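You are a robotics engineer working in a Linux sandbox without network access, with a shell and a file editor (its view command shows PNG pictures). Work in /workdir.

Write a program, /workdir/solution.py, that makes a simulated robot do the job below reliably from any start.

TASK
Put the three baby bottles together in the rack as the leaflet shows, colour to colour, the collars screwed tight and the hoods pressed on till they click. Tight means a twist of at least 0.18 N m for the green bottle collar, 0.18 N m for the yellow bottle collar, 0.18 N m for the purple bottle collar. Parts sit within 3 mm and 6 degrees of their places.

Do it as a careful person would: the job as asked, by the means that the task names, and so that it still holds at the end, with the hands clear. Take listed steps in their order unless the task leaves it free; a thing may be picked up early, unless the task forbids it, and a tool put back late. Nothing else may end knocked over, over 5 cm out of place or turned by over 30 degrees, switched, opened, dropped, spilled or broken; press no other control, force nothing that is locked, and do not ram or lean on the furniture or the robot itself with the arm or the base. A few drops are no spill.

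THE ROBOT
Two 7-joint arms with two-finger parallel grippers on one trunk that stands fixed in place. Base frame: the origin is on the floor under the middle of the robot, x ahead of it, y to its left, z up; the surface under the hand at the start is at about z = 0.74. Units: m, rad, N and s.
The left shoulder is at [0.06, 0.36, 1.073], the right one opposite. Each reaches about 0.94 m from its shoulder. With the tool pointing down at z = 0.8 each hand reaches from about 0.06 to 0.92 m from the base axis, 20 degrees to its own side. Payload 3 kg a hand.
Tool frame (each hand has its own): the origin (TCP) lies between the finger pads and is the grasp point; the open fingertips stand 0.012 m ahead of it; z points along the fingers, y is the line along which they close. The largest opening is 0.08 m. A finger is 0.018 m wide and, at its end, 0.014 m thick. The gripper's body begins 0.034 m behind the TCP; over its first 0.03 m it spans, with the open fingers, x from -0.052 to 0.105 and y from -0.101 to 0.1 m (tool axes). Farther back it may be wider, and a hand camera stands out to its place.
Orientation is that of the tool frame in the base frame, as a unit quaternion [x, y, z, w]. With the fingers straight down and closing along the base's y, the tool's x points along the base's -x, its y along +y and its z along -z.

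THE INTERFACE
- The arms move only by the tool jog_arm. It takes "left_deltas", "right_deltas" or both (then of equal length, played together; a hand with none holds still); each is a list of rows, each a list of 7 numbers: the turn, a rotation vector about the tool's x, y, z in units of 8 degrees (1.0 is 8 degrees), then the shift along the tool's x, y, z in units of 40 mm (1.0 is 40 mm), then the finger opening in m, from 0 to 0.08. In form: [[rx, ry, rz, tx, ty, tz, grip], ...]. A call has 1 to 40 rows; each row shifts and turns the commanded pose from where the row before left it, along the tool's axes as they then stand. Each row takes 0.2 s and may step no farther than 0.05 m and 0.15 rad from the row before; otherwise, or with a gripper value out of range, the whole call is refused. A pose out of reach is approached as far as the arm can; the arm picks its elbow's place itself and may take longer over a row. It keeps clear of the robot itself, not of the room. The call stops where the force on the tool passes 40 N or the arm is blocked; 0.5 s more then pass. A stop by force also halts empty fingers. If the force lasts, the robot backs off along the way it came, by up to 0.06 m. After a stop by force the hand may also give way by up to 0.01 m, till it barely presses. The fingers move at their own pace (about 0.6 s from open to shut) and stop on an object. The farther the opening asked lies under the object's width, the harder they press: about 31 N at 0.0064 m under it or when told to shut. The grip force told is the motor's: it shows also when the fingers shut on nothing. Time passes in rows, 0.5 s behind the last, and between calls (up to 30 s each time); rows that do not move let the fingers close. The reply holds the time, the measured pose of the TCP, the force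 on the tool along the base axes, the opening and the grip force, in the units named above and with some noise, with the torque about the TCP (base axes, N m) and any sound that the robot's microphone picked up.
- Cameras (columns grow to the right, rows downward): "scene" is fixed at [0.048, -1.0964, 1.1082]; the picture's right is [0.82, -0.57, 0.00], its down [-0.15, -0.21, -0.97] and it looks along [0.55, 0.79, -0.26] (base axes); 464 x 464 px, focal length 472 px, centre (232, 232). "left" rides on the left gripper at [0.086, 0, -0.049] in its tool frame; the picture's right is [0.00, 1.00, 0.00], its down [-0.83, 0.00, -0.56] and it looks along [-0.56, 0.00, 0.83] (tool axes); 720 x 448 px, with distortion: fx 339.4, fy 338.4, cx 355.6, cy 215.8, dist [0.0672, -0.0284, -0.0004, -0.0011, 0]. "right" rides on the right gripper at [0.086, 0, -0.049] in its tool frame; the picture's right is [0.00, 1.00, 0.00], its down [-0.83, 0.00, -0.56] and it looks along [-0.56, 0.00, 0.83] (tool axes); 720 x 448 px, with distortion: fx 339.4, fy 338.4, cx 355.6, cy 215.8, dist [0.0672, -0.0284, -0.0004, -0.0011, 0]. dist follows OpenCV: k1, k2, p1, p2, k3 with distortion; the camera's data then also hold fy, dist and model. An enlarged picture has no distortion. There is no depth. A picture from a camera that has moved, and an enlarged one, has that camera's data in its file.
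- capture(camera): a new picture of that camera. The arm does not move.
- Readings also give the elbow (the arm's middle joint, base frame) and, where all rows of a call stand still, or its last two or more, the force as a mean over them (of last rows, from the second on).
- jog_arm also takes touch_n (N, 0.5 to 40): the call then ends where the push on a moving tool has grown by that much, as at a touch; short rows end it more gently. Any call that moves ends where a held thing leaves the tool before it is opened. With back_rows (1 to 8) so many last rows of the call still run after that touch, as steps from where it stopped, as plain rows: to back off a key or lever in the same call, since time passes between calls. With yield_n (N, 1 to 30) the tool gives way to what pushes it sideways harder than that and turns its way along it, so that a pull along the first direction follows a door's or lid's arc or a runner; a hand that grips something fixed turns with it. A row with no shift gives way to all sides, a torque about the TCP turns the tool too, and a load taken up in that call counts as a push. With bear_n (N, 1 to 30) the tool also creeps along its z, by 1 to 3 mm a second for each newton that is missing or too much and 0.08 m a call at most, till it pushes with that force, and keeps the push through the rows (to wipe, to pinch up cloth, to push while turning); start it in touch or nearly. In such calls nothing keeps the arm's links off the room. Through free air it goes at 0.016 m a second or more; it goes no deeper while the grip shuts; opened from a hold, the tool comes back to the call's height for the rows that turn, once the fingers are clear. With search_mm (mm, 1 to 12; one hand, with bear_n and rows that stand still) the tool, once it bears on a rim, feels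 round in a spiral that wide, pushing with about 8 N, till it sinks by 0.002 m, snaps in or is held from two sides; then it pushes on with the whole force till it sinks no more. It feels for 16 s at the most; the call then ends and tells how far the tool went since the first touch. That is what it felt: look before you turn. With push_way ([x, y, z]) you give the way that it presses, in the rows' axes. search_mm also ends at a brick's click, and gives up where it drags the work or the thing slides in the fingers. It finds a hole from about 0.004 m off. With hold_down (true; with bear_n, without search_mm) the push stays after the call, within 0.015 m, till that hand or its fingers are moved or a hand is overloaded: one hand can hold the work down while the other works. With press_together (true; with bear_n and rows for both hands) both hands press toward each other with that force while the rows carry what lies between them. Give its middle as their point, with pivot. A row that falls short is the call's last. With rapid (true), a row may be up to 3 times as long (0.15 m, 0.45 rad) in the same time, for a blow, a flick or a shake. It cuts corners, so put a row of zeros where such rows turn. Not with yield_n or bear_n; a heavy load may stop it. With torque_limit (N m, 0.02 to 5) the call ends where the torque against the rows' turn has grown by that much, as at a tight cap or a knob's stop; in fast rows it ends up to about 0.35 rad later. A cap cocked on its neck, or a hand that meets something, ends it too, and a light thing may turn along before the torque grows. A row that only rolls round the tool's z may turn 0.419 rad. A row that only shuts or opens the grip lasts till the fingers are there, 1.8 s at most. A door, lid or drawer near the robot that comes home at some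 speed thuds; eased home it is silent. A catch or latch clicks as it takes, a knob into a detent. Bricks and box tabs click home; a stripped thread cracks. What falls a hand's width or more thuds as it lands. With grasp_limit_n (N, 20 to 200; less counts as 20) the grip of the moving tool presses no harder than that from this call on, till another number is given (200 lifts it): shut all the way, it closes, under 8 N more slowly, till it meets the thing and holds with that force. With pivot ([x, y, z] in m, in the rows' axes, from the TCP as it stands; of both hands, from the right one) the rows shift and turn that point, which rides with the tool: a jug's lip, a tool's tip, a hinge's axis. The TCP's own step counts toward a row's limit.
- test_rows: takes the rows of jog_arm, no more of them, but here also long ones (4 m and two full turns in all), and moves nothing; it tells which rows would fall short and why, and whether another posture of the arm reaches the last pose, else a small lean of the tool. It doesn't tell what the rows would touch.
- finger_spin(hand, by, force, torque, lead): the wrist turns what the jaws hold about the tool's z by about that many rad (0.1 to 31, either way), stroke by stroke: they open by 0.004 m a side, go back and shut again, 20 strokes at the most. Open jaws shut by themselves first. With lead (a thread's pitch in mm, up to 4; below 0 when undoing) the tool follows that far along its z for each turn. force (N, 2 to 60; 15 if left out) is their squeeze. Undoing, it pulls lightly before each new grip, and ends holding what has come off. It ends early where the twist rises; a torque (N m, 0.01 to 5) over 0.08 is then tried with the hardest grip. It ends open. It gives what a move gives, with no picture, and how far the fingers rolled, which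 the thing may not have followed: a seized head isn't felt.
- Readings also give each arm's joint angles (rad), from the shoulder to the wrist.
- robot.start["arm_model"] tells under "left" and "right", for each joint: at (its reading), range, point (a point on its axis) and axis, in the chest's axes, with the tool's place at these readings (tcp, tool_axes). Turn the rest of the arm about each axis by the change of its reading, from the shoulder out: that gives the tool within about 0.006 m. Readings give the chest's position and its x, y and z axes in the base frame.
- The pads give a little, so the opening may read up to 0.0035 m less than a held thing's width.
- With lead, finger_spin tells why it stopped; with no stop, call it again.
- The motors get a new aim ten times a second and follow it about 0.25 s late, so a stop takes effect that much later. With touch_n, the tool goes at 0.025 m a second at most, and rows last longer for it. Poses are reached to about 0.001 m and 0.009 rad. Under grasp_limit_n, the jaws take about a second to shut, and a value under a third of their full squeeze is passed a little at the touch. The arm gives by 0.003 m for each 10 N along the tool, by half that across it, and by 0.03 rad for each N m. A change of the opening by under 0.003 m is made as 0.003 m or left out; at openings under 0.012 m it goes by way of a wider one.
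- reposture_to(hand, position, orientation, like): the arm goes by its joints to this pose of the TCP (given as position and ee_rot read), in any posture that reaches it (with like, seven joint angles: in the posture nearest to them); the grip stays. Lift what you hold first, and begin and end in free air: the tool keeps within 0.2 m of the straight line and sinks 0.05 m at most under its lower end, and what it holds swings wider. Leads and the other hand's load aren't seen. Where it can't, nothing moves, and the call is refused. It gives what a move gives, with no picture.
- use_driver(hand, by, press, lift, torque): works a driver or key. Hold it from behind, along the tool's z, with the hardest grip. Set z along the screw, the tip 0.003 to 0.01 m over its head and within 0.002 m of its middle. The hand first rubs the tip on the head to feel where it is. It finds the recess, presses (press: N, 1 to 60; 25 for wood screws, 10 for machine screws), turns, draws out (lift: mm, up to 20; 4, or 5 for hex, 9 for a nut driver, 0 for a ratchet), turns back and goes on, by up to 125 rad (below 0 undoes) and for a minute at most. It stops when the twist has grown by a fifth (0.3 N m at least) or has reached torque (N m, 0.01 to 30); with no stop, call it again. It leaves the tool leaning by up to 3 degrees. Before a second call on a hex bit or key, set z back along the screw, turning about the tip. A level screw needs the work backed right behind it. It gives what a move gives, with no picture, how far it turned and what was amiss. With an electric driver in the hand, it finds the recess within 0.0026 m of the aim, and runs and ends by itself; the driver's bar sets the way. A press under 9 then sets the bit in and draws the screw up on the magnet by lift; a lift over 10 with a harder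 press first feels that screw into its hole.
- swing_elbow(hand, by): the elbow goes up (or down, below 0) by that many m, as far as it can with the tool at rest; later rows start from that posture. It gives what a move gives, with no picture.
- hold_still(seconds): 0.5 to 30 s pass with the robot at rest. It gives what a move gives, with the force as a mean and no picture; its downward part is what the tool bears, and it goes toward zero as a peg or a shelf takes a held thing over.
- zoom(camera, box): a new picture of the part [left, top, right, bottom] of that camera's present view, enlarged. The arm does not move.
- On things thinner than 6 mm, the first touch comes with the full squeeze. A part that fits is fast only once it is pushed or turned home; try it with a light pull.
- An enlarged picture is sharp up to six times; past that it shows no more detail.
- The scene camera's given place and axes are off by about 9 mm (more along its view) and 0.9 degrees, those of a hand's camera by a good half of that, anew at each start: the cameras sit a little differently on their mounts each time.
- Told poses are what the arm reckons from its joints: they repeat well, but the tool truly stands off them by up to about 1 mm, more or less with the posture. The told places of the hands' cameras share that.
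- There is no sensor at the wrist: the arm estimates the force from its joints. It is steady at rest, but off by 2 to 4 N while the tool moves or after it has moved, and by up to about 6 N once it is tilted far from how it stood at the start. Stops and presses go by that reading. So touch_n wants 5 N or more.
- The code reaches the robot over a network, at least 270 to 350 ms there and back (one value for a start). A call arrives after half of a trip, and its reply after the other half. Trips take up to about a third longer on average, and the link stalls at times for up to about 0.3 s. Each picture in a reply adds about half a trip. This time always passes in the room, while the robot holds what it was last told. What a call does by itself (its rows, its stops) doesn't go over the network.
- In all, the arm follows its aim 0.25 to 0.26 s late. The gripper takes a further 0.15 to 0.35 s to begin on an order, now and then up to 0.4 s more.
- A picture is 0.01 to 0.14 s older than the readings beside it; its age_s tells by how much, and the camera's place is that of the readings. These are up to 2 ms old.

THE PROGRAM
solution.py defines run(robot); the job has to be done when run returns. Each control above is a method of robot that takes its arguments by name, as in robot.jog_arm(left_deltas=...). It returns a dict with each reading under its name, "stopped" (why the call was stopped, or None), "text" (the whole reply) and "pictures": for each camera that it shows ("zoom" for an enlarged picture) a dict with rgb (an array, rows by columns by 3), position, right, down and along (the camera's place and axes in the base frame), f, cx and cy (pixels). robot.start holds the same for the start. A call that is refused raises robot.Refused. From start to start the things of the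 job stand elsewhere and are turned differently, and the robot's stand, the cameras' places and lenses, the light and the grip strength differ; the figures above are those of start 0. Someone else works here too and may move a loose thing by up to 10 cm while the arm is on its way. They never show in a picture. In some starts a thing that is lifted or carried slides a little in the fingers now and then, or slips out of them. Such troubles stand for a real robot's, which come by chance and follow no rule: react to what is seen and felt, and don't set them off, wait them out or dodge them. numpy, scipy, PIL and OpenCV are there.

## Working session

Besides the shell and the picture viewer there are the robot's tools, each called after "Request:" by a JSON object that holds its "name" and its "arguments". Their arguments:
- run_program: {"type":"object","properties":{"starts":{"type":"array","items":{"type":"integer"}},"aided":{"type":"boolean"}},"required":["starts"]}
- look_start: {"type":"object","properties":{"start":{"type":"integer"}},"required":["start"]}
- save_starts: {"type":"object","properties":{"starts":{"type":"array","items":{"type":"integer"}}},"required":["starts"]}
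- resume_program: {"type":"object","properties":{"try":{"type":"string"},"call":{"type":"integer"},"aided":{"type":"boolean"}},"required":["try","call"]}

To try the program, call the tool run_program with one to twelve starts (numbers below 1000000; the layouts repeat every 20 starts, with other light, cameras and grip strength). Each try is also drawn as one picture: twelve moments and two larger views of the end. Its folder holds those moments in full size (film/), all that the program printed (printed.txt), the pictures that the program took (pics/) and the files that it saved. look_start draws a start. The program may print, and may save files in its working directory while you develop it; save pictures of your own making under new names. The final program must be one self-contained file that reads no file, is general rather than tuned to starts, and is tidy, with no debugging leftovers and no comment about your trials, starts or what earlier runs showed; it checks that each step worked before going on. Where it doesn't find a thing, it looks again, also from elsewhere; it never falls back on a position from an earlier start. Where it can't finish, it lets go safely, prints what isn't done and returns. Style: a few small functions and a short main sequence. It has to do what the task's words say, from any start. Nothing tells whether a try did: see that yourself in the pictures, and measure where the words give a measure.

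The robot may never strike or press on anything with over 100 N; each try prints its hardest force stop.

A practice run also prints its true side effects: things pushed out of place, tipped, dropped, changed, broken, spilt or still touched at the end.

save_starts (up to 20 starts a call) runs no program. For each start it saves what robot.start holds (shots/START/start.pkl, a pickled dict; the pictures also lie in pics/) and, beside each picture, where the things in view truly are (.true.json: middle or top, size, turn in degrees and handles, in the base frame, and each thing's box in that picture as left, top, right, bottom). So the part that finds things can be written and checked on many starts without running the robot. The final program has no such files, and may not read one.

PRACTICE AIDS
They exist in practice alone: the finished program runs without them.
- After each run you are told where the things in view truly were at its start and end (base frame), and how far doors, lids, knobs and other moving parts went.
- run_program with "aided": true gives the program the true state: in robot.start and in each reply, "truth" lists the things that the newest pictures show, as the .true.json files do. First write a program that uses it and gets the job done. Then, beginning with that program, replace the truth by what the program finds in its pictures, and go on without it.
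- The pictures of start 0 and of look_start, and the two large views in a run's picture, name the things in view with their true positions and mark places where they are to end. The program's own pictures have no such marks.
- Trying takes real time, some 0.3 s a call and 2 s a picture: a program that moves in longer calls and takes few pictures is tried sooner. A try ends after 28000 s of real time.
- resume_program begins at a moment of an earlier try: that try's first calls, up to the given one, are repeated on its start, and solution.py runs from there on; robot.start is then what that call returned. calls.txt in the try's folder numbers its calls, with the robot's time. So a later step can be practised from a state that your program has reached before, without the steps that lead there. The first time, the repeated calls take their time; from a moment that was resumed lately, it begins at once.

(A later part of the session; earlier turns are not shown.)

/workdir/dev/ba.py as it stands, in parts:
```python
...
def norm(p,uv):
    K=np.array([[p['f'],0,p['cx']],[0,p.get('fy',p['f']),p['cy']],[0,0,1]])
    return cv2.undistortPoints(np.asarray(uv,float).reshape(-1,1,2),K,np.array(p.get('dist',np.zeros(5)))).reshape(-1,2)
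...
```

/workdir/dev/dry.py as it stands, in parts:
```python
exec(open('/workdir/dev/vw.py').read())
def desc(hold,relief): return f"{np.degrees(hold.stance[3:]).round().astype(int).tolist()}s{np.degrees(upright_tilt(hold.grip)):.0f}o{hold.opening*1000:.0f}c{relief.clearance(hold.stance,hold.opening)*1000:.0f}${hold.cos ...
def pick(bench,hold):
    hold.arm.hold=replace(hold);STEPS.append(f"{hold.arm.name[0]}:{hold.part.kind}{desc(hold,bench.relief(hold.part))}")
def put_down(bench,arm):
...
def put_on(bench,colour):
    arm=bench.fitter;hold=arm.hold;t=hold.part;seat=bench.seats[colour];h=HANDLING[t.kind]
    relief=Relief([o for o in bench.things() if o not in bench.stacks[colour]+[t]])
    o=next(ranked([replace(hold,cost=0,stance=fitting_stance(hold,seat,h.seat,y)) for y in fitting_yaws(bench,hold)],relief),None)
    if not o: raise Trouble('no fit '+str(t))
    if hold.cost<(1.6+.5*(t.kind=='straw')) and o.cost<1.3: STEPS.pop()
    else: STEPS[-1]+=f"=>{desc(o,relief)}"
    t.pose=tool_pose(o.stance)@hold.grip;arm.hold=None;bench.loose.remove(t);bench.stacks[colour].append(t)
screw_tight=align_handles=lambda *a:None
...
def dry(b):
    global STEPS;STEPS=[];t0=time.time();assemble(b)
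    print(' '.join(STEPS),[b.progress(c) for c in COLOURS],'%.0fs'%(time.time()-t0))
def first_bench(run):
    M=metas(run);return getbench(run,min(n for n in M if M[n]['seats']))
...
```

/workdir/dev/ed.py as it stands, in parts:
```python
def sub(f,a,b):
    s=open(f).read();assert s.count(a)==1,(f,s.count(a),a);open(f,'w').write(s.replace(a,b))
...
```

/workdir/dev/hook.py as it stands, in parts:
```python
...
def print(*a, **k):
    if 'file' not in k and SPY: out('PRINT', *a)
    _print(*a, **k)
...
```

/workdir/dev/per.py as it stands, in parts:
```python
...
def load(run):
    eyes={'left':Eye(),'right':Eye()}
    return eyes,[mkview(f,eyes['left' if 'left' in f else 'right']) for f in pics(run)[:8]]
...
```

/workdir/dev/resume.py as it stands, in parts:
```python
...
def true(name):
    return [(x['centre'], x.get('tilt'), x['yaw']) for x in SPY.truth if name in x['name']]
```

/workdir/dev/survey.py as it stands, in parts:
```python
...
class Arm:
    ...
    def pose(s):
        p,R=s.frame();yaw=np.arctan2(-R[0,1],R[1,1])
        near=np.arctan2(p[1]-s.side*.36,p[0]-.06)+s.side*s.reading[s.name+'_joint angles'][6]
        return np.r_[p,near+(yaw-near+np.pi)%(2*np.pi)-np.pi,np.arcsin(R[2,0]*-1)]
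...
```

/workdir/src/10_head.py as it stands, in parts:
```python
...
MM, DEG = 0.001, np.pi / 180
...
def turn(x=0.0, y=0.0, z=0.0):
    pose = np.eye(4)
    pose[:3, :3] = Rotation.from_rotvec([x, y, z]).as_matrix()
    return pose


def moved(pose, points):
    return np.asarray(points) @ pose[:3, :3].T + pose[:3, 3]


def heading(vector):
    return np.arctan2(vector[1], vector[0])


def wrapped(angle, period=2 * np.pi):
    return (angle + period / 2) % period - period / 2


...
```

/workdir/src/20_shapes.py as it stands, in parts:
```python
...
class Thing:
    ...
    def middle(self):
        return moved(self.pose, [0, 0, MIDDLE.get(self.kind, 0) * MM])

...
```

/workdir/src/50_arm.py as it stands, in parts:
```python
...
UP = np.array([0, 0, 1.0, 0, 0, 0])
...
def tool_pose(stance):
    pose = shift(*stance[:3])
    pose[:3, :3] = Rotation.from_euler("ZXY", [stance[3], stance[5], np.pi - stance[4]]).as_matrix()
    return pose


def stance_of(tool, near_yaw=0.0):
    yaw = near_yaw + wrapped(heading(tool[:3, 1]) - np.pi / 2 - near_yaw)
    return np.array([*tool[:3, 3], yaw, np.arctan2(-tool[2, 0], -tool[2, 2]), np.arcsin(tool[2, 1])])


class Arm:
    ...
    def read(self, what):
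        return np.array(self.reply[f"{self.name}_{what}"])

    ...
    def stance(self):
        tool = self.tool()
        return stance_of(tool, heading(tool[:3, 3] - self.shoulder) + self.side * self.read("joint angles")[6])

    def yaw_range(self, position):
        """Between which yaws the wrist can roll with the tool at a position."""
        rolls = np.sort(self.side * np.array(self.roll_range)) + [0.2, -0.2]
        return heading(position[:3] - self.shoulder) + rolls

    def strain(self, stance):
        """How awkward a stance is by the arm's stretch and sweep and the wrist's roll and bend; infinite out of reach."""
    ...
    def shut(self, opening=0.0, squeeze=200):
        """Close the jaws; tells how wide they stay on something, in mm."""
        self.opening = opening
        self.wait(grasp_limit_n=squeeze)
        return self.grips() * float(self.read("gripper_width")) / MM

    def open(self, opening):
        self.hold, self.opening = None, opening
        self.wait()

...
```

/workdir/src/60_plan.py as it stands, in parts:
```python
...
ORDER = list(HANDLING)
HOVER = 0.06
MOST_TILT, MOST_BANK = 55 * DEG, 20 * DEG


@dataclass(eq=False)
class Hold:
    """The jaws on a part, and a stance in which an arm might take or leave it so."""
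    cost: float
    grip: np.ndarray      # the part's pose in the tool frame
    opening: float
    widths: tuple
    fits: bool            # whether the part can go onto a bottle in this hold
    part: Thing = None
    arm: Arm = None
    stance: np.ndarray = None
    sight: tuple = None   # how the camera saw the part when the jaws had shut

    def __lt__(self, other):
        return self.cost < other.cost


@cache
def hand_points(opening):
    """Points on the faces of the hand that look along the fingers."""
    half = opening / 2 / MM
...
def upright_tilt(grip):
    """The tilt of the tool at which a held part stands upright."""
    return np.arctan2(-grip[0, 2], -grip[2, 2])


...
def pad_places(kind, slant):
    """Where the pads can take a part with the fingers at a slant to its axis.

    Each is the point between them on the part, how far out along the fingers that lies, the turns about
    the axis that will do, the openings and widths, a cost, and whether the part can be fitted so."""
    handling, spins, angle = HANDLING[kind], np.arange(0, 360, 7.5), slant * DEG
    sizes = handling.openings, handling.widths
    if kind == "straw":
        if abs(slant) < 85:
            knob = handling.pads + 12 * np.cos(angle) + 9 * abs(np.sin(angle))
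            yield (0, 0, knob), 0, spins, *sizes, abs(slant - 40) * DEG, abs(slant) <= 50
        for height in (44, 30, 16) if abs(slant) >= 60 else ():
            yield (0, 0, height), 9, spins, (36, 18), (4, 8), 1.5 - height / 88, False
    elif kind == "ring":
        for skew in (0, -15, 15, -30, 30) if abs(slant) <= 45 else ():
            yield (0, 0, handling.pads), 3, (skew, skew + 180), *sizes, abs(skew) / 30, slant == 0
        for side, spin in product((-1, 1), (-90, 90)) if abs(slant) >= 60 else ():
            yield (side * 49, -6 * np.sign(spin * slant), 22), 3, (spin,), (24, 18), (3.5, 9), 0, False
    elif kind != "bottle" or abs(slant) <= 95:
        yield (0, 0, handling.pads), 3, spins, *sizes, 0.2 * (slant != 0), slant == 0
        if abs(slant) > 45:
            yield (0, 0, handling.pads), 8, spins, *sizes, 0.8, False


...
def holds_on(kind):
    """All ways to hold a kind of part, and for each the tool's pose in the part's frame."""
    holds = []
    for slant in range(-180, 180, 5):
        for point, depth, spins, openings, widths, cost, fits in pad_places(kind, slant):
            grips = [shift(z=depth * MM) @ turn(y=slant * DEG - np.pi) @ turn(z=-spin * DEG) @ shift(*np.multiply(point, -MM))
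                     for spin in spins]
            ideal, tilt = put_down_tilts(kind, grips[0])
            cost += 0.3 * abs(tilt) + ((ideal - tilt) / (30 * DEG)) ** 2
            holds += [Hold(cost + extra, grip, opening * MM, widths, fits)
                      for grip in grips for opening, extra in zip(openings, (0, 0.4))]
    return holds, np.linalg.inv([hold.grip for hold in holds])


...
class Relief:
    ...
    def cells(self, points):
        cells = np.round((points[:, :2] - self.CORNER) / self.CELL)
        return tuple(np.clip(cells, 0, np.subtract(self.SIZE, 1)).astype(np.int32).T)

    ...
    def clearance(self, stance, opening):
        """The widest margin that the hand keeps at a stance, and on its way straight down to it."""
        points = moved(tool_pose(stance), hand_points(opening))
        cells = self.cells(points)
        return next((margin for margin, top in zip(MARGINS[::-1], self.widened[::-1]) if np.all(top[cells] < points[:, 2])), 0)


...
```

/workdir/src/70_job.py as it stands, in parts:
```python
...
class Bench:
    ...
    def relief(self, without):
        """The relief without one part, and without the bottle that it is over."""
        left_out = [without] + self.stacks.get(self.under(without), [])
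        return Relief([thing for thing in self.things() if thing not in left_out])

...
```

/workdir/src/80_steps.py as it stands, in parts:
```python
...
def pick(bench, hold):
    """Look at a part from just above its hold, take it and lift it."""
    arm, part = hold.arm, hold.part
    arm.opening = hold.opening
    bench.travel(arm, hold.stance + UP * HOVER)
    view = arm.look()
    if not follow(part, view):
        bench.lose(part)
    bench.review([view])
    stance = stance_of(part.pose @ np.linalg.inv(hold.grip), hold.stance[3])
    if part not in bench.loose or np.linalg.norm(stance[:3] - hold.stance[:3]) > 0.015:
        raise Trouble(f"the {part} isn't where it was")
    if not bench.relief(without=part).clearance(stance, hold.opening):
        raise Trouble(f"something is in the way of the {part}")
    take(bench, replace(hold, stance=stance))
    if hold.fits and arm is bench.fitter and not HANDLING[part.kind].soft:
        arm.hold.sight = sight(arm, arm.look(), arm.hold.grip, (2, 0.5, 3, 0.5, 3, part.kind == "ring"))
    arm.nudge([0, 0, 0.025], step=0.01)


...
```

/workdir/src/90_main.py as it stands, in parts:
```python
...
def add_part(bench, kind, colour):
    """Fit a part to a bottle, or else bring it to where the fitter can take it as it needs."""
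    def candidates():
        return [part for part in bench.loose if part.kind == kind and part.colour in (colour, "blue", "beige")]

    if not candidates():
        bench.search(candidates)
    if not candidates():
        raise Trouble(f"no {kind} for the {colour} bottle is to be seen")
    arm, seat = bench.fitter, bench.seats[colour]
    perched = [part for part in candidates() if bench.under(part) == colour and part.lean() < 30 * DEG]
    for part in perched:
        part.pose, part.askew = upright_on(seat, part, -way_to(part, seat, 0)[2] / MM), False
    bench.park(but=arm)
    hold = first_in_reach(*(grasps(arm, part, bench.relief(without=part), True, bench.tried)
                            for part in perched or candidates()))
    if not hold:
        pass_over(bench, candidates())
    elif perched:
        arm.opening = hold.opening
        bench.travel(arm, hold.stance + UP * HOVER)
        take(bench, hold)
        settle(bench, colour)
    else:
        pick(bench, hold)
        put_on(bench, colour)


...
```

View /tmp/v.png

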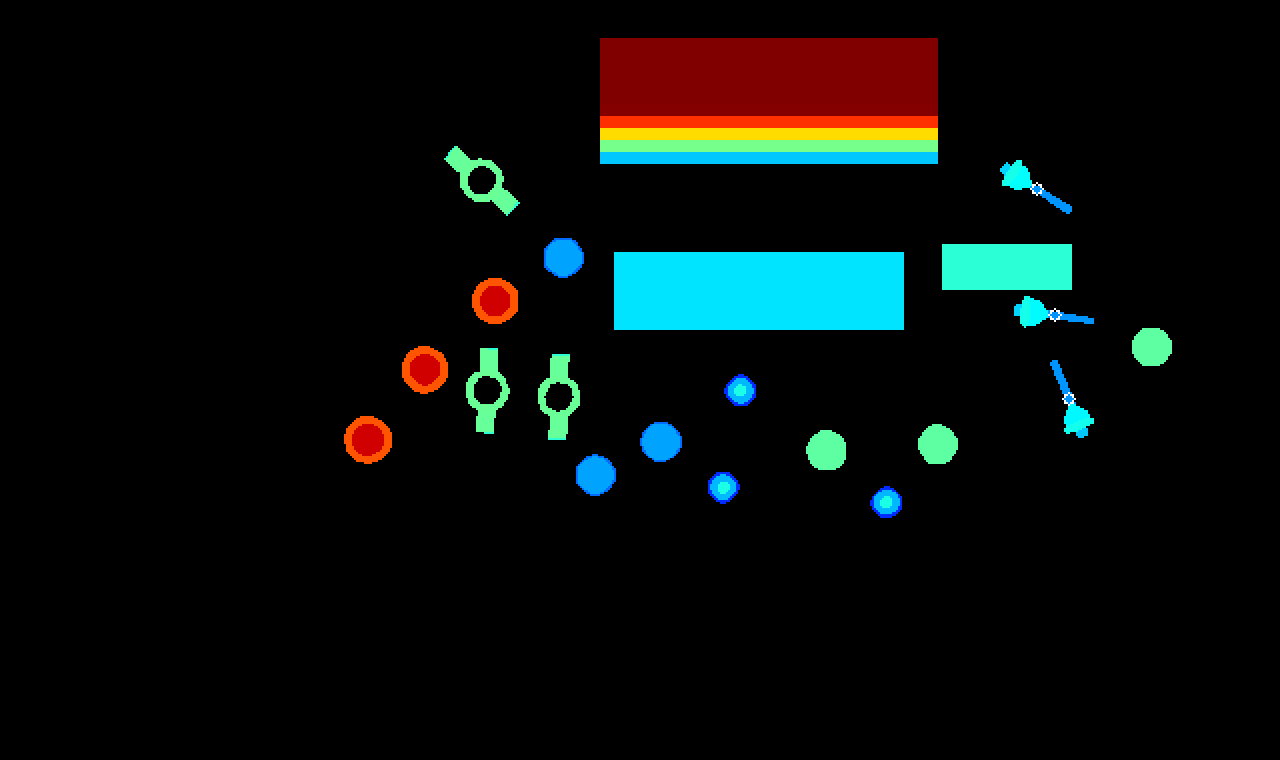

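```bash
cd /workdir && cat > /tmp/d57.py <<'E'
exec(open('/workdir/dev/dry.py').read())
b=first_bench('026_start57')
t=[t for t in b.loose if t.kind=='straw'][2]
r=b.relief(t);arm=b.arms[1]
holds,tools=holds_on('straw');tools=t.pose@tools
def span(arm,st):
    tool=tool_pose(st);fl=moved(tool,[0,0,-.207])-arm.shoulder;ac=fl-fl@tool[:3,2]*tool[:3,2];return np.linalg.norm(fl-.088*ac/np.linalg.norm(ac))
rows=[]
for h,T in zip(holds,tools):
    sl=np.degrees(np.arccos(-T[2,2]));bk=np.degrees(np.arcsin(T[2,1]))
    if sl<56 and abs(bk)<35:
        st=stance_of(T);rows.append((span(arm,st),span(arm,st+UP*HOVER),np.degrees(st[3:]).round(),r.clearance(st,h.opening),h.opening,h.fits,round(upright_tilt(h.grip)/DEG),st[2],arm.strain(st)))
rows.sort(key=lambda r:r[0])
n=0
for x in rows:
    if x[3]>0 and n<30: print(x);n+=1
print(arm.shoulder, arm.yaw_range(t.middle()))
E
python /tmp/d57.py; grep -n "straw" runs/026_start57/log.txt | head -20
```

```text
(np.float64(0.7399887041863047), np.float64(0.7323201434797751), array([57., 21., -0.]), np.float64(0.003), 0.036000000000000004, False, 100, np.float64(0.759732890415877), inf)
(np.float64(0.7399887041863047), np.float64(0.7323201434797751), array([57., 21., -0.]), np.float64(0.003), 0.018000000000000002, False, 100, np.float64(0.759732890415877), inf)
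(np.float64(0.7399887041863048), np.float64(0.7323201434797753), array([-123.,  -21.,    0.]), np.float64(0.003), 0.036000000000000004, False, -100, np.float64(0.759732890415877), inf)
(np.float64(0.7399887041863048), np.float64(0.7323201434797753), array([-123.,  -21.,    0.]), np.float64(0.003), 0.018000000000000002, False, -100, np.float64(0.759732890415877), inf)
(np.float64(0.7400300857026759), np.float64(0.7326761779302473), array([-123.,  -16.,    0.]), np.float64(0.003), 0.036000000000000004, False, -95, np.float64(0.7573808177647123), inf)
(np.float64(0.7400300857026759), np.float64(0.7326761779302473), array([-123.,  -16.,    0.]), np.float64(0.003), 0.018000000000000002, False, -95, np.float64(0.7573808177647123), inf)
(np.float64(0.740030085702676), np.float64(0.7326761779302474), array([57., 16., -0.]), np.float64(0.003), 0.036000000000000004, False, 95, np.float64(0.7573808177647123), inf)
(np.float64(0.740030085702676), np.float64(0.7326761779302474), array([57., 16., -0.]), np.float64(0.003), 0.018000000000000002, False, 95, np.float64(0.7573808177647123), inf)
(np.float64(0.7424622512930995), np.float64(0.7353123166775136), array([-123.,  -16.,    0.]), np.float64(0.006), 0.036000000000000004, False, -95, np.float64(0.7599780033916891), inf)
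(np.float64(0.7424622512930995), np.float64(0.7353123166775136), array([-123.,  -16.,    0.]), np.float64(0.006), 0.018000000000000002, False, -95, np.float64(0.7599780033916891), inf)
(np.float64(0.7424622512930995), np.float64(0.7353123166775137), array([57., 16., -0.]), np.float64(0.006), 0.036000000000000004, False, 95, np.float64(0.7599780033916891), inf)
(np.float64(0.7424622512930995), np.float64(0.7353123166775137), array([57., 16., -0.]), np.float64(0.006), 0.018000000000000002, False, 95, np.float64(0.7599780033916891), inf)
(np.float64(0.7429098157832845), np.float64(0.7359869254785902), array([-123.,  -11.,    0.]), np.float64(0.006), 0.036000000000000004, False, -90, np.float64(0.7575599878962479), inf)
(np.float64(0.7429098157832845), np.float64(0.7359869254785902), array([-123.,  -11.,    0.]), np.float64(0.006), 0.018000000000000002, False, -90, np.float64(0.7575599878962479), inf)
(np.float64(0.7429098157832846), np.float64(0.7359869254785903), array([57., 11., -0.]), np.float64(0.006), 0.036000000000000004, False, 90, np.float64(0.7575599878962479), inf)
(np.float64(0.7429098157832846), np.float64(0.7359869254785903), array([57., 11., -0.]), np.float64(0.006), 0.018000000000000002, False, 90, np.float64(0.7575599878962479), inf)
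(np.float64(0.7436916306010447), np.float64(0.7368925414339407), array([-123.,   -6.,    0.]), np.float64(0.006), 0.036000000000000004, False, -85, np.float64(0.7550746659636434), inf)
(np.float64(0.7436916306010447), np.float64(0.7368925414339407), array([-123.,   -6.,    0.]), np.float64(0.006), 0.018000000000000002, False, -85, np.float64(0.7550746659636434), inf)
(np.float64(0.7436916306010447), np.float64(0.7368925414339407), array([57.,  6., -0.]), np.float64(0.006), 0.036000000000000004, False, 85, np.float64(0.7550746659636434), inf)
(np.float64(0.7436916306010447), np.float64(0.7368925414339407), array([57.,  6., -0.]), np.float64(0.006), 0.018000000000000002, False, 85, np.float64(0.7550746659636434), inf)
(np.float64(0.7456223419255816), np.float64(0.738914106189068), array([-123.,  -11.,    0.]), np.float64(0.016), 0.036000000000000004, False, -90, np.float64(0.7601571735232246), inf)
(np.float64(0.7456223419255816), np.float64(0.738914106189068), array([-123.,  -11.,    0.]), np.float64(0.025), 0.018000000000000002, False, -90, np.float64(0.7601571735232246), inf)
(np.float64(0.7456223419255816), np.float64(0.7389141061890682), array([57., 11., -0.]), np.float64(0.016), 0.036000000000000004, False, 90, np.float64(0.7601571735232246), inf)
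(np.float64(0.7456223419255816), np.float64(0.7389141061890682), array([57., 11., -0.]), np.float64(0.025), 0.018000000000000002, False, 90, np.float64(0.7601571735232246), inf)
(np.float64(0.7464607894000633), np.float64(0.739886405327313), array([-123.,   -6.,    0.]), np.float64(0.01), 0.036000000000000004, False, -85, np.float64(0.7576718515906201), inf)
(np.float64(0.7464607894000633), np.float64(0.739886405327313), array([-123.,   -6.,    0.]), np.float64(0.016), 0.018000000000000002, False, -85, np.float64(0.7576718515906201), inf)
(np.float64(0.7464607894000633), np.float64(0.739886405327313), array([57.,  6., -0.]), np.float64(0.01), 0.036000000000000004, False, 85, np.float64(0.7576718515906201), inf)
(np.float64(0.7464607894000633), np.float64(0.739886405327313), array([57.,  6., -0.]), np.float64(0.016), 0.018000000000000002, False, 85, np.float64(0.7576718515906201), inf)
(np.float64(0.7476132835018564), np.float64(0.7410643934774765), array([-123.,   -1.,    0.]), np.float64(0.006), 0.036000000000000004, False, -80, np.float64(0.7551183718705928), inf)
(np.float64(0.7476132835018564), np.float64(0.7410643934774765), array([-123.,   -1.,    0.]), np.float64(0.01), 0.018000000000000002, False, -80, np.float64(0.7551183718705928), inf)
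[ 0.06   -0.3601  1.073 ] [-2.1642  3.1604]
2:[31 90s] PRINT Trouble: there is no way to take the blue straw
3:[31 90s] PRINT Trouble: there is no way to take the blue straw
4:[31 90s] PRINT Trouble: there is no way to take the blue straw
5:[31 90s] PRINT Trouble: there is no way to take the blue straw
6:[31 90s] PRINT Trouble: there is no way to take the blue straw
7:[31 90s] PRINT Trouble: there is no way to take the blue straw
49:[174 335s] follow blue straw [ 600.5 -636.8  751.7] sup 1.00 seen 0.99 pic 174 err [-0.5  0.2 -0.3] tilt 79.9/80
50:[180 345s] picked blue straw right [20.2 23.3] w 10.4
51:[183 350s] grip blue straw [-1. -0. -0.] lean -0.3 sup 1.00/0.74 pic 183 err [ 0.1  1.  -0.6] tilt 0.3/0 | before err [0.2 0.3 0.2] tilt 0.1/0 [104.9 -56.6] w 10.4
54:[193 367s] inspect blue straw off [0.9 0.5 0. ] sup 1.00 seen 0.99 pic 193 err [0.  0.7 0. ] tilt 0.0/0
55:[194 372s] PRINT Trouble: there is no way to take the blue straw
56:[194 372s] PRINT Trouble: there is no way to take the blue straw
57:[194 372s] PRINT Trouble: there is no way to take the blue straw
58:[194 372s] PRINT Trouble: there is no way to take the blue straw
59:[194 372s] PRINT Trouble: there is no way to take the blue straw
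60:[194 372s] PRINT Trouble: there is no way to take the blue straw
61:[194 372s] PRINT Trouble: there is no way to take the blue straw
62:[194 372s] PRINT Trouble: there is no way to take the blue straw
63:[194 372s] PRINT Trouble: there is no way to take the blue straw
64:[194 372s] PRINT Trouble: there is no way to take the blue straw
```

```bash
cd /workdir && python - <<'E'
exec(open('dev/ed.py').read())
f='src/60_plan.py'
sub(f,"""    fits: bool            # whether the part can go onto a bottle in this hold
""","""    fits: bool            # whether the part can go onto a bottle in this hold
    swing: float = 0      # by how much the shutting jaws turn the part into line
""")
sub(f,"""    def __lt__(self, other):
        return self.cost < other.cost
""","""    def __lt__(self, other):
        return self.cost < other.cost

    def tool(self):
        \"\"\"The tool's pose in the frame of the part before the jaws shut.\"\"\"
        return np.linalg.inv(turn(z=self.swing) @ self.grip)
""")
sub(f,"spins, (36, 18), (4, 8), 1.5","spins, (36, 18), TUBE, 1.5")
sub(f,"HOVER = 0.06\n","TUBE = (4, 8)  # widths of a straw's tube\nHOVER = 0.06\n")
sub(f,"""    return holds, np.linalg.inv([hold.grip for hold in holds])
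""","""    holds += [replace(hold, cost=hold.cost + 1, swing=swing * DEG)
              for hold in holds if hold.widths == TUBE and hold.opening > 0.03 for swing in (-35, 35)]
    return holds, np.array([hold.tool() for hold in holds])
""")
sub('src/80_steps.py',"stance_of(part.pose @ np.linalg.inv(hold.grip), hold.stance[3])","stance_of(part.pose @ hold.tool(), hold.stance[3])")
sub('src/90_main.py',"    if not hold:\n        pass_over","    if not hold or (hold.cost > AWKWARD and not bench.tried and not perched):\n        pass_over")
sub(f,"MOST_TILT, MOST_BANK = 55 * DEG, 20 * DEG\n","MOST_TILT, MOST_BANK = 55 * DEG, 20 * DEG\nAWKWARD = 3  # the cost of a hold from which it pays to move the part first\n")
sub('dev/dry.py',"""o{hold.opening*1000:.0f}c""","""{'w%.0f'%(hold.swing/DEG) if hold.swing else ''}o{hold.opening*1000:.0f}c""")
sub('dev/dry.py',"    hold.arm.hold=replace(hold);","    bench.tried.append(tool_pose(hold.stance));hold.arm.hold=replace(hold);")
sub('dev/dry.py',"bench.stacks[colour].append(t)","bench.stacks[colour].append(t);bench.tried.clear()")
E
for r in "026_start57 026_start41 026_start44 026_start46 026_start47 026_start49 026_start51 026_start52" "026_start53 026_start56 026_start58 026_start59 024_start40 024_start42 024_start43 024_start45"; do python dev/dry.py $r > "/tmp/dry_${r:0:11}.txt" 2>&1 & done; wait; cat /tmp/dry_026_start57.txt /tmp/dry_026_start53.txt | uniq
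```

```text
026_start57 Trouble: there is no way to take the blue straw
Trouble: there is no way to take the blue straw
l:ring[18, 40, 0]s40o72c25$2.0->[0.62, -0.08]t40/40 r:straw[22, 32, 0]s-50o48c25$2.5=>[105, -50, 0]s-50o48c25$0.5 r:straw[47, 1, 0]s80w-35o36c16$3.0->[0.62, -0.58]t0/0 l:co> [6.0, 6.0, 2.0] 21s
026_start41 l:bo> l:bo> l:ri> r:straw[-33, -9, 0]s70o48c16$1.2->[0.48, 0.12]t-10/-10 r:straw[113, -10, 0]s70o48c25$1.4->[0.42, -0.62]t-10/-10 r:straw[101, -15, 0]s65o48c16$1.4->[0.48, 0.12]t-15/-15 [6.0, 6.0, 6.0] 12s
026_start44 r:te> l:bo> l:bo> l:ri> r:straw[165, -10, 0]s70o48c25$1.5->[0.54, -0.02]t-10/-10 r:straw[41, 0, 0]s80o36c25$1.5->[0.54, -0.02]t0/0 r:straw[-46, 4, 0]s85o36c16$1.7->[0.54, -0.02]t5/5 [6.0, 6.0, 6.0] 13s
026_start46 l:bo> l:bo> l:bo> l:ri> r:straw[-2, -11, 0]s70o48c25$1.0->[0.42, 0.08]t-10/-10 r:straw[-45, 0, 0]s-80o36c25$1.4->[0.6, -0.64]t0/0 [6.0, 6.0, 6.0] 15s
026_start47 l:bo> l:bo> l:bo> l:ri> r:straw[-38, -1, 0]s80o36c25$1.4->[0.6, -0.5]t0/0 r:straw[-74, 0, 0]s80o48c16$1.4->[0.54, -0.26]t0/0 r:hood[180, -35, 0]s-35o66c16$1.7->[0.58, -0.14]t-35/-35 [6.0, 6.0, 6.0] 16s
026_start49 l:bo> l:bo> l:ri> r:straw[-33, 0, 0]s-80o36c25$1.3->[0.58, -0.6]t0/0 [6.0, 6.0, 6.0] 10s
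026_start51 l:bo> l:bo> l:ri> r:straw[-1, 1, 0]s80o36c25$1.3->[0.54, -0.58]t0/0 r:straw[102, -5, 0]s75o48c16$1.5->[0.48, -0.6]t-5/-5 [6.0, 6.0, 6.0] 13s
026_start52 l:bo> l:bo> l:bo> r:ring[22, 0, 0]s0o72c25$1.7=>[90, 0, 0]s0o72c25$0.5 r:straw[95, -30, -7]s50o24c10$2.4=>[-30, 50, 0]s50o24c25$0.5 r:straw[-43, 1, 0]s-80o36c25$1.4->[0.6, -0.62]t0/0 r:ho> [6.0, 6.0, 6.0] 7s
026_start53 l:bo> l:bo> l:bo> l:ri> r:straw[24, -2, 0]s80o36c25$1.4->[0.6, -0.52]t0/0 r:straw[122, -5, 0]s75o48c16$1.5->[0.54, -0.54]t-5/-5 [6.0, 6.0, 6.0] 13s
026_start56 l:bo> r:straw[31, 30, 7]s-50o48c25$2.9=>[0, -50, 0]s-50o48c25$0.4 r:straw[50, 2, 0]s-80o36c25$1.5->[0.44, -0.26]t0/0 [6.0, 6.0, 6.0] 9s
026_start58 l:bo> r:straw[9, 30, 0]s-50o48c25$2.5=>[0, -50, 0]s-50o48c25$0.4 r:straw[-27, 0, 0]s-80o36c25$1.3->[0.38, -0.06]t0/0 r:straw[101, 0, 0]s80o48c10$1.8->[0.38, -0.06]t0/0 r:co> r:co> [6.0, 6.0, 6.0] 10s
026_start59 l:te> l:bo> r:ring[-37, 0, 0]s0o72c16$2.1=>[60, 0, 0]s0o72c25$0.4 r:ring[38, 0, 0]s0o72c10$2.6=>[-60, 0, 0]s0o72c25$0.5 r:straw[13, -4, 0]s75o48c10$1.6->[0.44, 0.12]t-5/-5 [6.0, 6.0, 6.0] 9s
024_start40 l:bo> l:bo> r:straw[94, -30, 0]s50o48c6$2.2=>[-15, 50, 0]s50o48c25$0.5 r:straw[87, -5, 0]s75o48c25$1.2->[0.46, 0.08]t-5/-5 r:straw[-40, -11, 0]s70o48c16$1.2->[0.46, 0.08]t-10/-10 [6.0, 6.0, 6.0] 7s
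024_start42 l:bo> l:bo> l:ri> r:straw[55, 0, 0]s80o36c25$1.5->[0.46, -0.04]t0/0 r:straw[90, -4, 0]s75o48c10$1.7->[0.46, -0.04]t-5/-5 r:straw[56, 0, 0]s80w-35o36c16$2.8->[0.46, -0.04]t0/0 r:collar[15, 0, 0]s0o56c6$1.8=>[30, 0, 0]s0o56c25$0.3 [6.0, 6.0, 6.0] 26s
024_start43 l:bo> r:ring[0, 0, 0]s0o61c6$2.5=>[90, 0, 0]s0o61c25$0.5 r:straw[-9, 1, 0]s80o36c25$1.3->[0.46, 0.08]t0/0 r:straw[-99, 29, 0]s-50o48c16$2.8=>[0, -50, 0]s-50o48c25$0.3 [6.0, 6.0, 6.0] 17s
024_start45 l:bo> l:bo> l:bo> l:ri> r:straw[151, -10, 0]s70o48c25$1.4->[0.54, -0.46]t-10/-10 r:straw[24, -4, 0]s75o48c10$1.5->[0.54, -0.4]t-5/-5 r:straw[-11, 0, 0]s-80o36c16$1.5->[0.42, 0.18]t0/0 [6.0, 6.0, 6.0] 14s
```

```bash
cd /workdir && cat > /tmp/d57.py <<'E'
exec(open('/workdir/dev/dry.py').read())
b=first_bench('026_start57')
t=[t for t in b.loose if t.kind=='straw'][2]
r=b.relief(t);arm=b.arms[1]
holds,tools=holds_on('straw');tools=t.pose@tools
def span(arm,st):
    tool=tool_pose(st);fl=moved(tool,[0,0,-.207])-arm.shoulder;ac=fl-fl@tool[:3,2]*tool[:3,2];return np.linalg.norm(fl-.088*ac/np.linalg.norm(ac))
rows=[]
for h,T in zip(holds,tools):
    sl=np.degrees(np.arccos(-T[2,2]));bk=np.degrees(np.arcsin(T[2,1]))
    if sl<56 and abs(bk)<35:
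        st=stance_of(T)
        if span(arm,st)<.73 and abs(wrapped(st[3]))<1.6:
            P=moved(tool_pose(st),hand_points(h.opening));gap=P[:,2]-np.maximum(r.widened[0][r.cells(P)],0);k=gap.argmin()
            rows.append((round(gap[k]*1000,1),round(span(arm,st),3),np.degrees(st[3:]).round().tolist(),h.opening*1000,round(h.swing/DEG),round(upright_tilt(h.grip)/DEG),(hand_points(h.opening)[k]*1000).round().tolist(), round(moved(np.linalg.inv(h.grip),[0,0,0])[2]*1000)))
rows.sort(key=lambda r:-r[0])
for x in rows[:15]: print(*x)
print()
for x in [x for x in rows if x[1]<.715][:15]: print(*x)
E
python /tmp/d57.py; python - <<'E'
import json,glob
for f in glob.glob('/workdir/shots/17/pics/*true.json'):
    d=json.load(open(f))
    for x in (d if isinstance(d,list) else d.get('things',[])):
        if 'straw' in x['name'] or 'rack' in x['name']: print(f[-20:],x['name'],x['centre'],x.get('yaw'),x.get('tilt'))
E
```

```text
3.4 0.726 [21.0, 9.0, -3.0] 36.00000000000001 -35 85 [9.0, 32.0, 12.0] 45
0.3 0.723 [21.0, 9.0, -3.0] 36.00000000000001 -35 85 [19.0, 101.0, -34.0] 31
-0.1 0.722 [21.0, 13.0, 0.0] 36.00000000000001 -35 90 [110.0, 3.0, -49.0] 44
-0.9 0.717 [21.0, 13.0, 0.0] 36.00000000000001 -35 90 [9.0, -32.0, 12.0] 16
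-1.3 0.719 [21.0, 13.0, 0.0] 36.00000000000001 -35 90 [104.0, 13.0, -49.0] 30
-1.4 0.71 [18.0, 9.0, -11.0] 36.00000000000001 -35 80 [9.0, 32.0, 12.0] 46
-1.9 0.726 [53.0, -8.0, -22.0] 24.0 0 70 [-9.0, 26.0, 12.0] 102
-2.3 0.715 [18.0, 5.0, -14.0] 36.00000000000001 -35 75 [9.0, 32.0, 12.0] 46
-2.3 0.72 [21.0, 9.0, -3.0] 36.00000000000001 -35 85 [19.0, 101.0, -34.0] 17
-3.0 0.714 [22.0, 17.0, 3.0] 36.00000000000001 -35 95 [9.0, -32.0, 12.0] 15
-3.2 0.721 [18.0, 1.0, -17.0] 36.00000000000001 -35 70 [9.0, 32.0, 12.0] 47
-3.2 0.727 [20.0, 5.0, -6.0] 36.00000000000001 -35 80 [19.0, 101.0, -34.0] 32
-3.2 0.705 [19.0, 13.0, -9.0] 36.00000000000001 -35 85 [110.0, 13.0, -49.0] 45
-3.4 0.729 [-89.0, 8.0, 4.0] 36.00000000000001 35 -75 [19.0, -101.0, -34.0] 18
-3.4 0.729 [91.0, -8.0, -4.0] 36.00000000000001 35 75 [-19.0, 101.0, -34.0] 18

-1.4 0.71 [18.0, 9.0, -11.0] 36.00000000000001 -35 80 [9.0, 32.0, 12.0] 46
-3.0 0.714 [22.0, 17.0, 3.0] 36.00000000000001 -35 95 [9.0, -32.0, 12.0] 15
-3.2 0.705 [19.0, 13.0, -9.0] 36.00000000000001 -35 85 [110.0, 13.0, -49.0] 45
-3.7 0.706 [51.0, -3.0, -29.0] 24.0 0 75 [-9.0, 26.0, 12.0] 101
-4.1 0.713 [51.0, -8.0, -29.0] 24.0 0 70 [-9.0, 26.0, 12.0] 102
-4.9 0.711 [18.0, 5.0, -14.0] 36.00000000000001 -35 75 [9.0, 32.0, 12.0] 32
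-5.0 0.713 [23.0, 21.0, 6.0] 36.00000000000001 -35 100 [9.0, -32.0, 12.0] 14
-5.9 0.698 [15.0, 10.0, -20.0] 36.00000000000001 -35 75 [9.0, 32.0, 12.0] 46
-6.2 0.714 [26.0, 30.0, 11.0] 36.00000000000001 -35 110 [9.0, -32.0, 12.0] 27
-6.8 0.704 [15.0, 7.0, -23.0] 36.00000000000001 -35 70 [9.0, 32.0, 12.0] 47
-6.9 0.712 [24.0, 26.0, 8.0] 36.00000000000001 -35 105 [9.0, -32.0, 12.0] 14
-7.3 0.693 [22.0, 26.0, -1.0] 36.00000000000001 -35 100 [19.0, 101.0, -34.0] 14
-7.5 0.693 [23.0, 30.0, 2.0] 36.00000000000001 -35 105 [19.0, 42.0, -34.0] 14
-7.6 0.712 [14.0, 3.0, -26.0] 36.00000000000001 -35 65 [9.0, 32.0, 12.0] 48
-7.9 0.692 [16.0, 14.0, -17.0] 36.00000000000001 -35 80 [110.0, 13.0, -49.0] 46
/000_scene.true.json vent straw [0.704, -0.619, 0.752] -178.0 80
/000_scene.true.json vent straw [0.862, -0.596, 0.752] 140.0 80
/000_scene.true.json vent straw [0.601, -0.637, 0.752] -90.0 80
/000_right.true.json vent straw [0.704, -0.619, 0.752] -178.0 80
/000_right.true.json vent straw [0.862, -0.596, 0.752] 140.0 80
/000_right.true.json vent straw [0.601, -0.637, 0.752] -90.0 80
s/000_left.true.json vent straw [0.704, -0.619, 0.752] -178.0 80
s/000_left.true.json vent straw [0.862, -0.596, 0.752] 140.0 80
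s/000_left.true.json vent straw [0.601, -0.637, 0.752] -90.0 80
```

```bash
cd /workdir && cat > /tmp/d57.py <<'E'
exec(open('/workdir/dev/dry.py').read())
b=first_bench('026_start57')
t=[t for t in b.loose if t.kind=='straw'][2]
r=b.relief(t);arm=b.arms[1]
def span(arm,st):
    tool=tool_pose(st);fl=moved(tool,[0,0,-.207])-arm.shoulder;ac=fl-fl@tool[:3,2]*tool[:3,2];return np.linalg.norm(fl-.088*ac/np.linalg.norm(ac))
rows=[]
ax=heading(t.pose[:3,2])
for h,sw,tilt,bank,flip,op in product((16,30,44),(-65,-55,-45,-35,-20),range(-50,51,5),range(-12,13,4),(0,1),(28,36,48,60)):
    if op<18*np.tan(abs(sw)*DEG)+7/np.cos(sw*DEG)+6: continue
    st=np.array([0,0,0,ax+sw*DEG+flip*np.pi,tilt*DEG,bank*DEG]);st[:3]=moved(t.pose,[0,0,h*MM])-tool_pose(st)[:3,2]*.009
    s=span(arm,st)
    if s<.716:
        P=moved(tool_pose(st),hand_points(op*MM));gap=P[:,2]-r.widened[0][r.cells(P)];k=gap.argmin()
        lo,hi=arm.yaw_range(moved(tool_pose(st),[0,0,-.207]))
        if lo<st[3]<hi+.1: rows.append((round(gap[k]*1000,1),round(s,3),np.degrees(st[3:]).round().tolist(),op,sw,h,(hand_points(op*MM)[k]*1000).round().tolist(),round(hi/DEG)))
rows.sort(key=lambda r:-r[0])
for x in rows[:30]: print(*x)
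E
python /tmp/d57.py
```

```text
4.1 0.71 [182.0, -15.0, 0.0] 48 -55 44 [-9.0, -38.0, 12.0] 179
4.1 0.71 [182.0, -15.0, 0.0] 60 -55 44 [-9.0, -44.0, 12.0] 179
1.5 0.707 [182.0, -15.0, 0.0] 48 -55 30 [-9.0, -38.0, 12.0] 178
1.5 0.707 [182.0, -15.0, 0.0] 60 -55 30 [-9.0, -44.0, 12.0] 178
1.4 0.714 [182.0, -15.0, -4.0] 48 -55 44 [-9.0, 38.0, 12.0] 178
1.4 0.706 [182.0, -15.0, 4.0] 48 -55 44 [-9.0, -38.0, 12.0] 180
1.3 0.698 [182.0, -20.0, 0.0] 48 -55 44 [-52.0, -17.0, -45.0] 179
1.3 0.698 [182.0, -20.0, 0.0] 60 -55 44 [-52.0, -17.0, -45.0] 179
1.0 0.714 [182.0, -15.0, -4.0] 60 -55 44 [-9.0, 44.0, 12.0] 178
1.0 0.706 [182.0, -15.0, 4.0] 60 -55 44 [-9.0, -44.0, 12.0] 180
0.4 0.714 [12.0, 10.0, -8.0] 36 -45 44 [9.0, 32.0, 12.0] 181
0.0 0.702 [182.0, -20.0, -4.0] 48 -55 44 [-52.0, 17.0, -45.0] 178
0.0 0.702 [182.0, -20.0, -4.0] 60 -55 44 [-52.0, 17.0, -45.0] 178
0.0 0.695 [182.0, -20.0, 4.0] 48 -55 44 [-52.0, -17.0, -45.0] 180
0.0 0.695 [182.0, -20.0, 4.0] 60 -55 44 [-52.0, -17.0, -45.0] 180
-0.4 0.714 [12.0, 10.0, -8.0] 48 -45 44 [9.0, 38.0, 12.0] 181
-0.7 0.714 [37.0, 25.0, 0.0] 28 -20 44 [19.0, 59.0, -34.0] 175
-0.7 0.714 [37.0, 25.0, 0.0] 36 -20 44 [19.0, 59.0, -34.0] 175
-0.7 0.714 [37.0, 25.0, 0.0] 48 -20 44 [19.0, 59.0, -34.0] 175
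-0.7 0.714 [37.0, 25.0, 0.0] 60 -20 44 [19.0, 59.0, -34.0] 175
-1.1 0.705 [182.0, -15.0, 0.0] 48 -55 16 [-9.0, -38.0, 12.0] 177
-1.1 0.705 [182.0, -15.0, 0.0] 60 -55 16 [-9.0, -44.0, 12.0] 177
-1.1 0.713 [22.0, 15.0, 0.0] 28 -35 16 [9.0, -28.0, 12.0] 176
-1.1 0.713 [22.0, 15.0, 0.0] 36 -35 16 [9.0, -32.0, 12.0] 176
-1.1 0.713 [22.0, 15.0, 0.0] 48 -35 16 [9.0, -38.0, 12.0] 176
-1.1 0.713 [22.0, 15.0, 0.0] 60 -35 16 [9.0, -44.0, 12.0] 176
-1.1 0.712 [182.0, -15.0, -4.0] 48 -55 30 [-9.0, 38.0, 12.0] 177
-1.1 0.703 [182.0, -15.0, 4.0] 48 -55 30 [-9.0, -38.0, 12.0] 179
-1.2 0.703 [182.0, -15.0, 8.0] 48 -55 44 [-9.0, -38.0, 12.0] 181
-1.3 0.695 [182.0, -20.0, 0.0] 48 -55 30 [-52.0, -17.0, -45.0] 178
```

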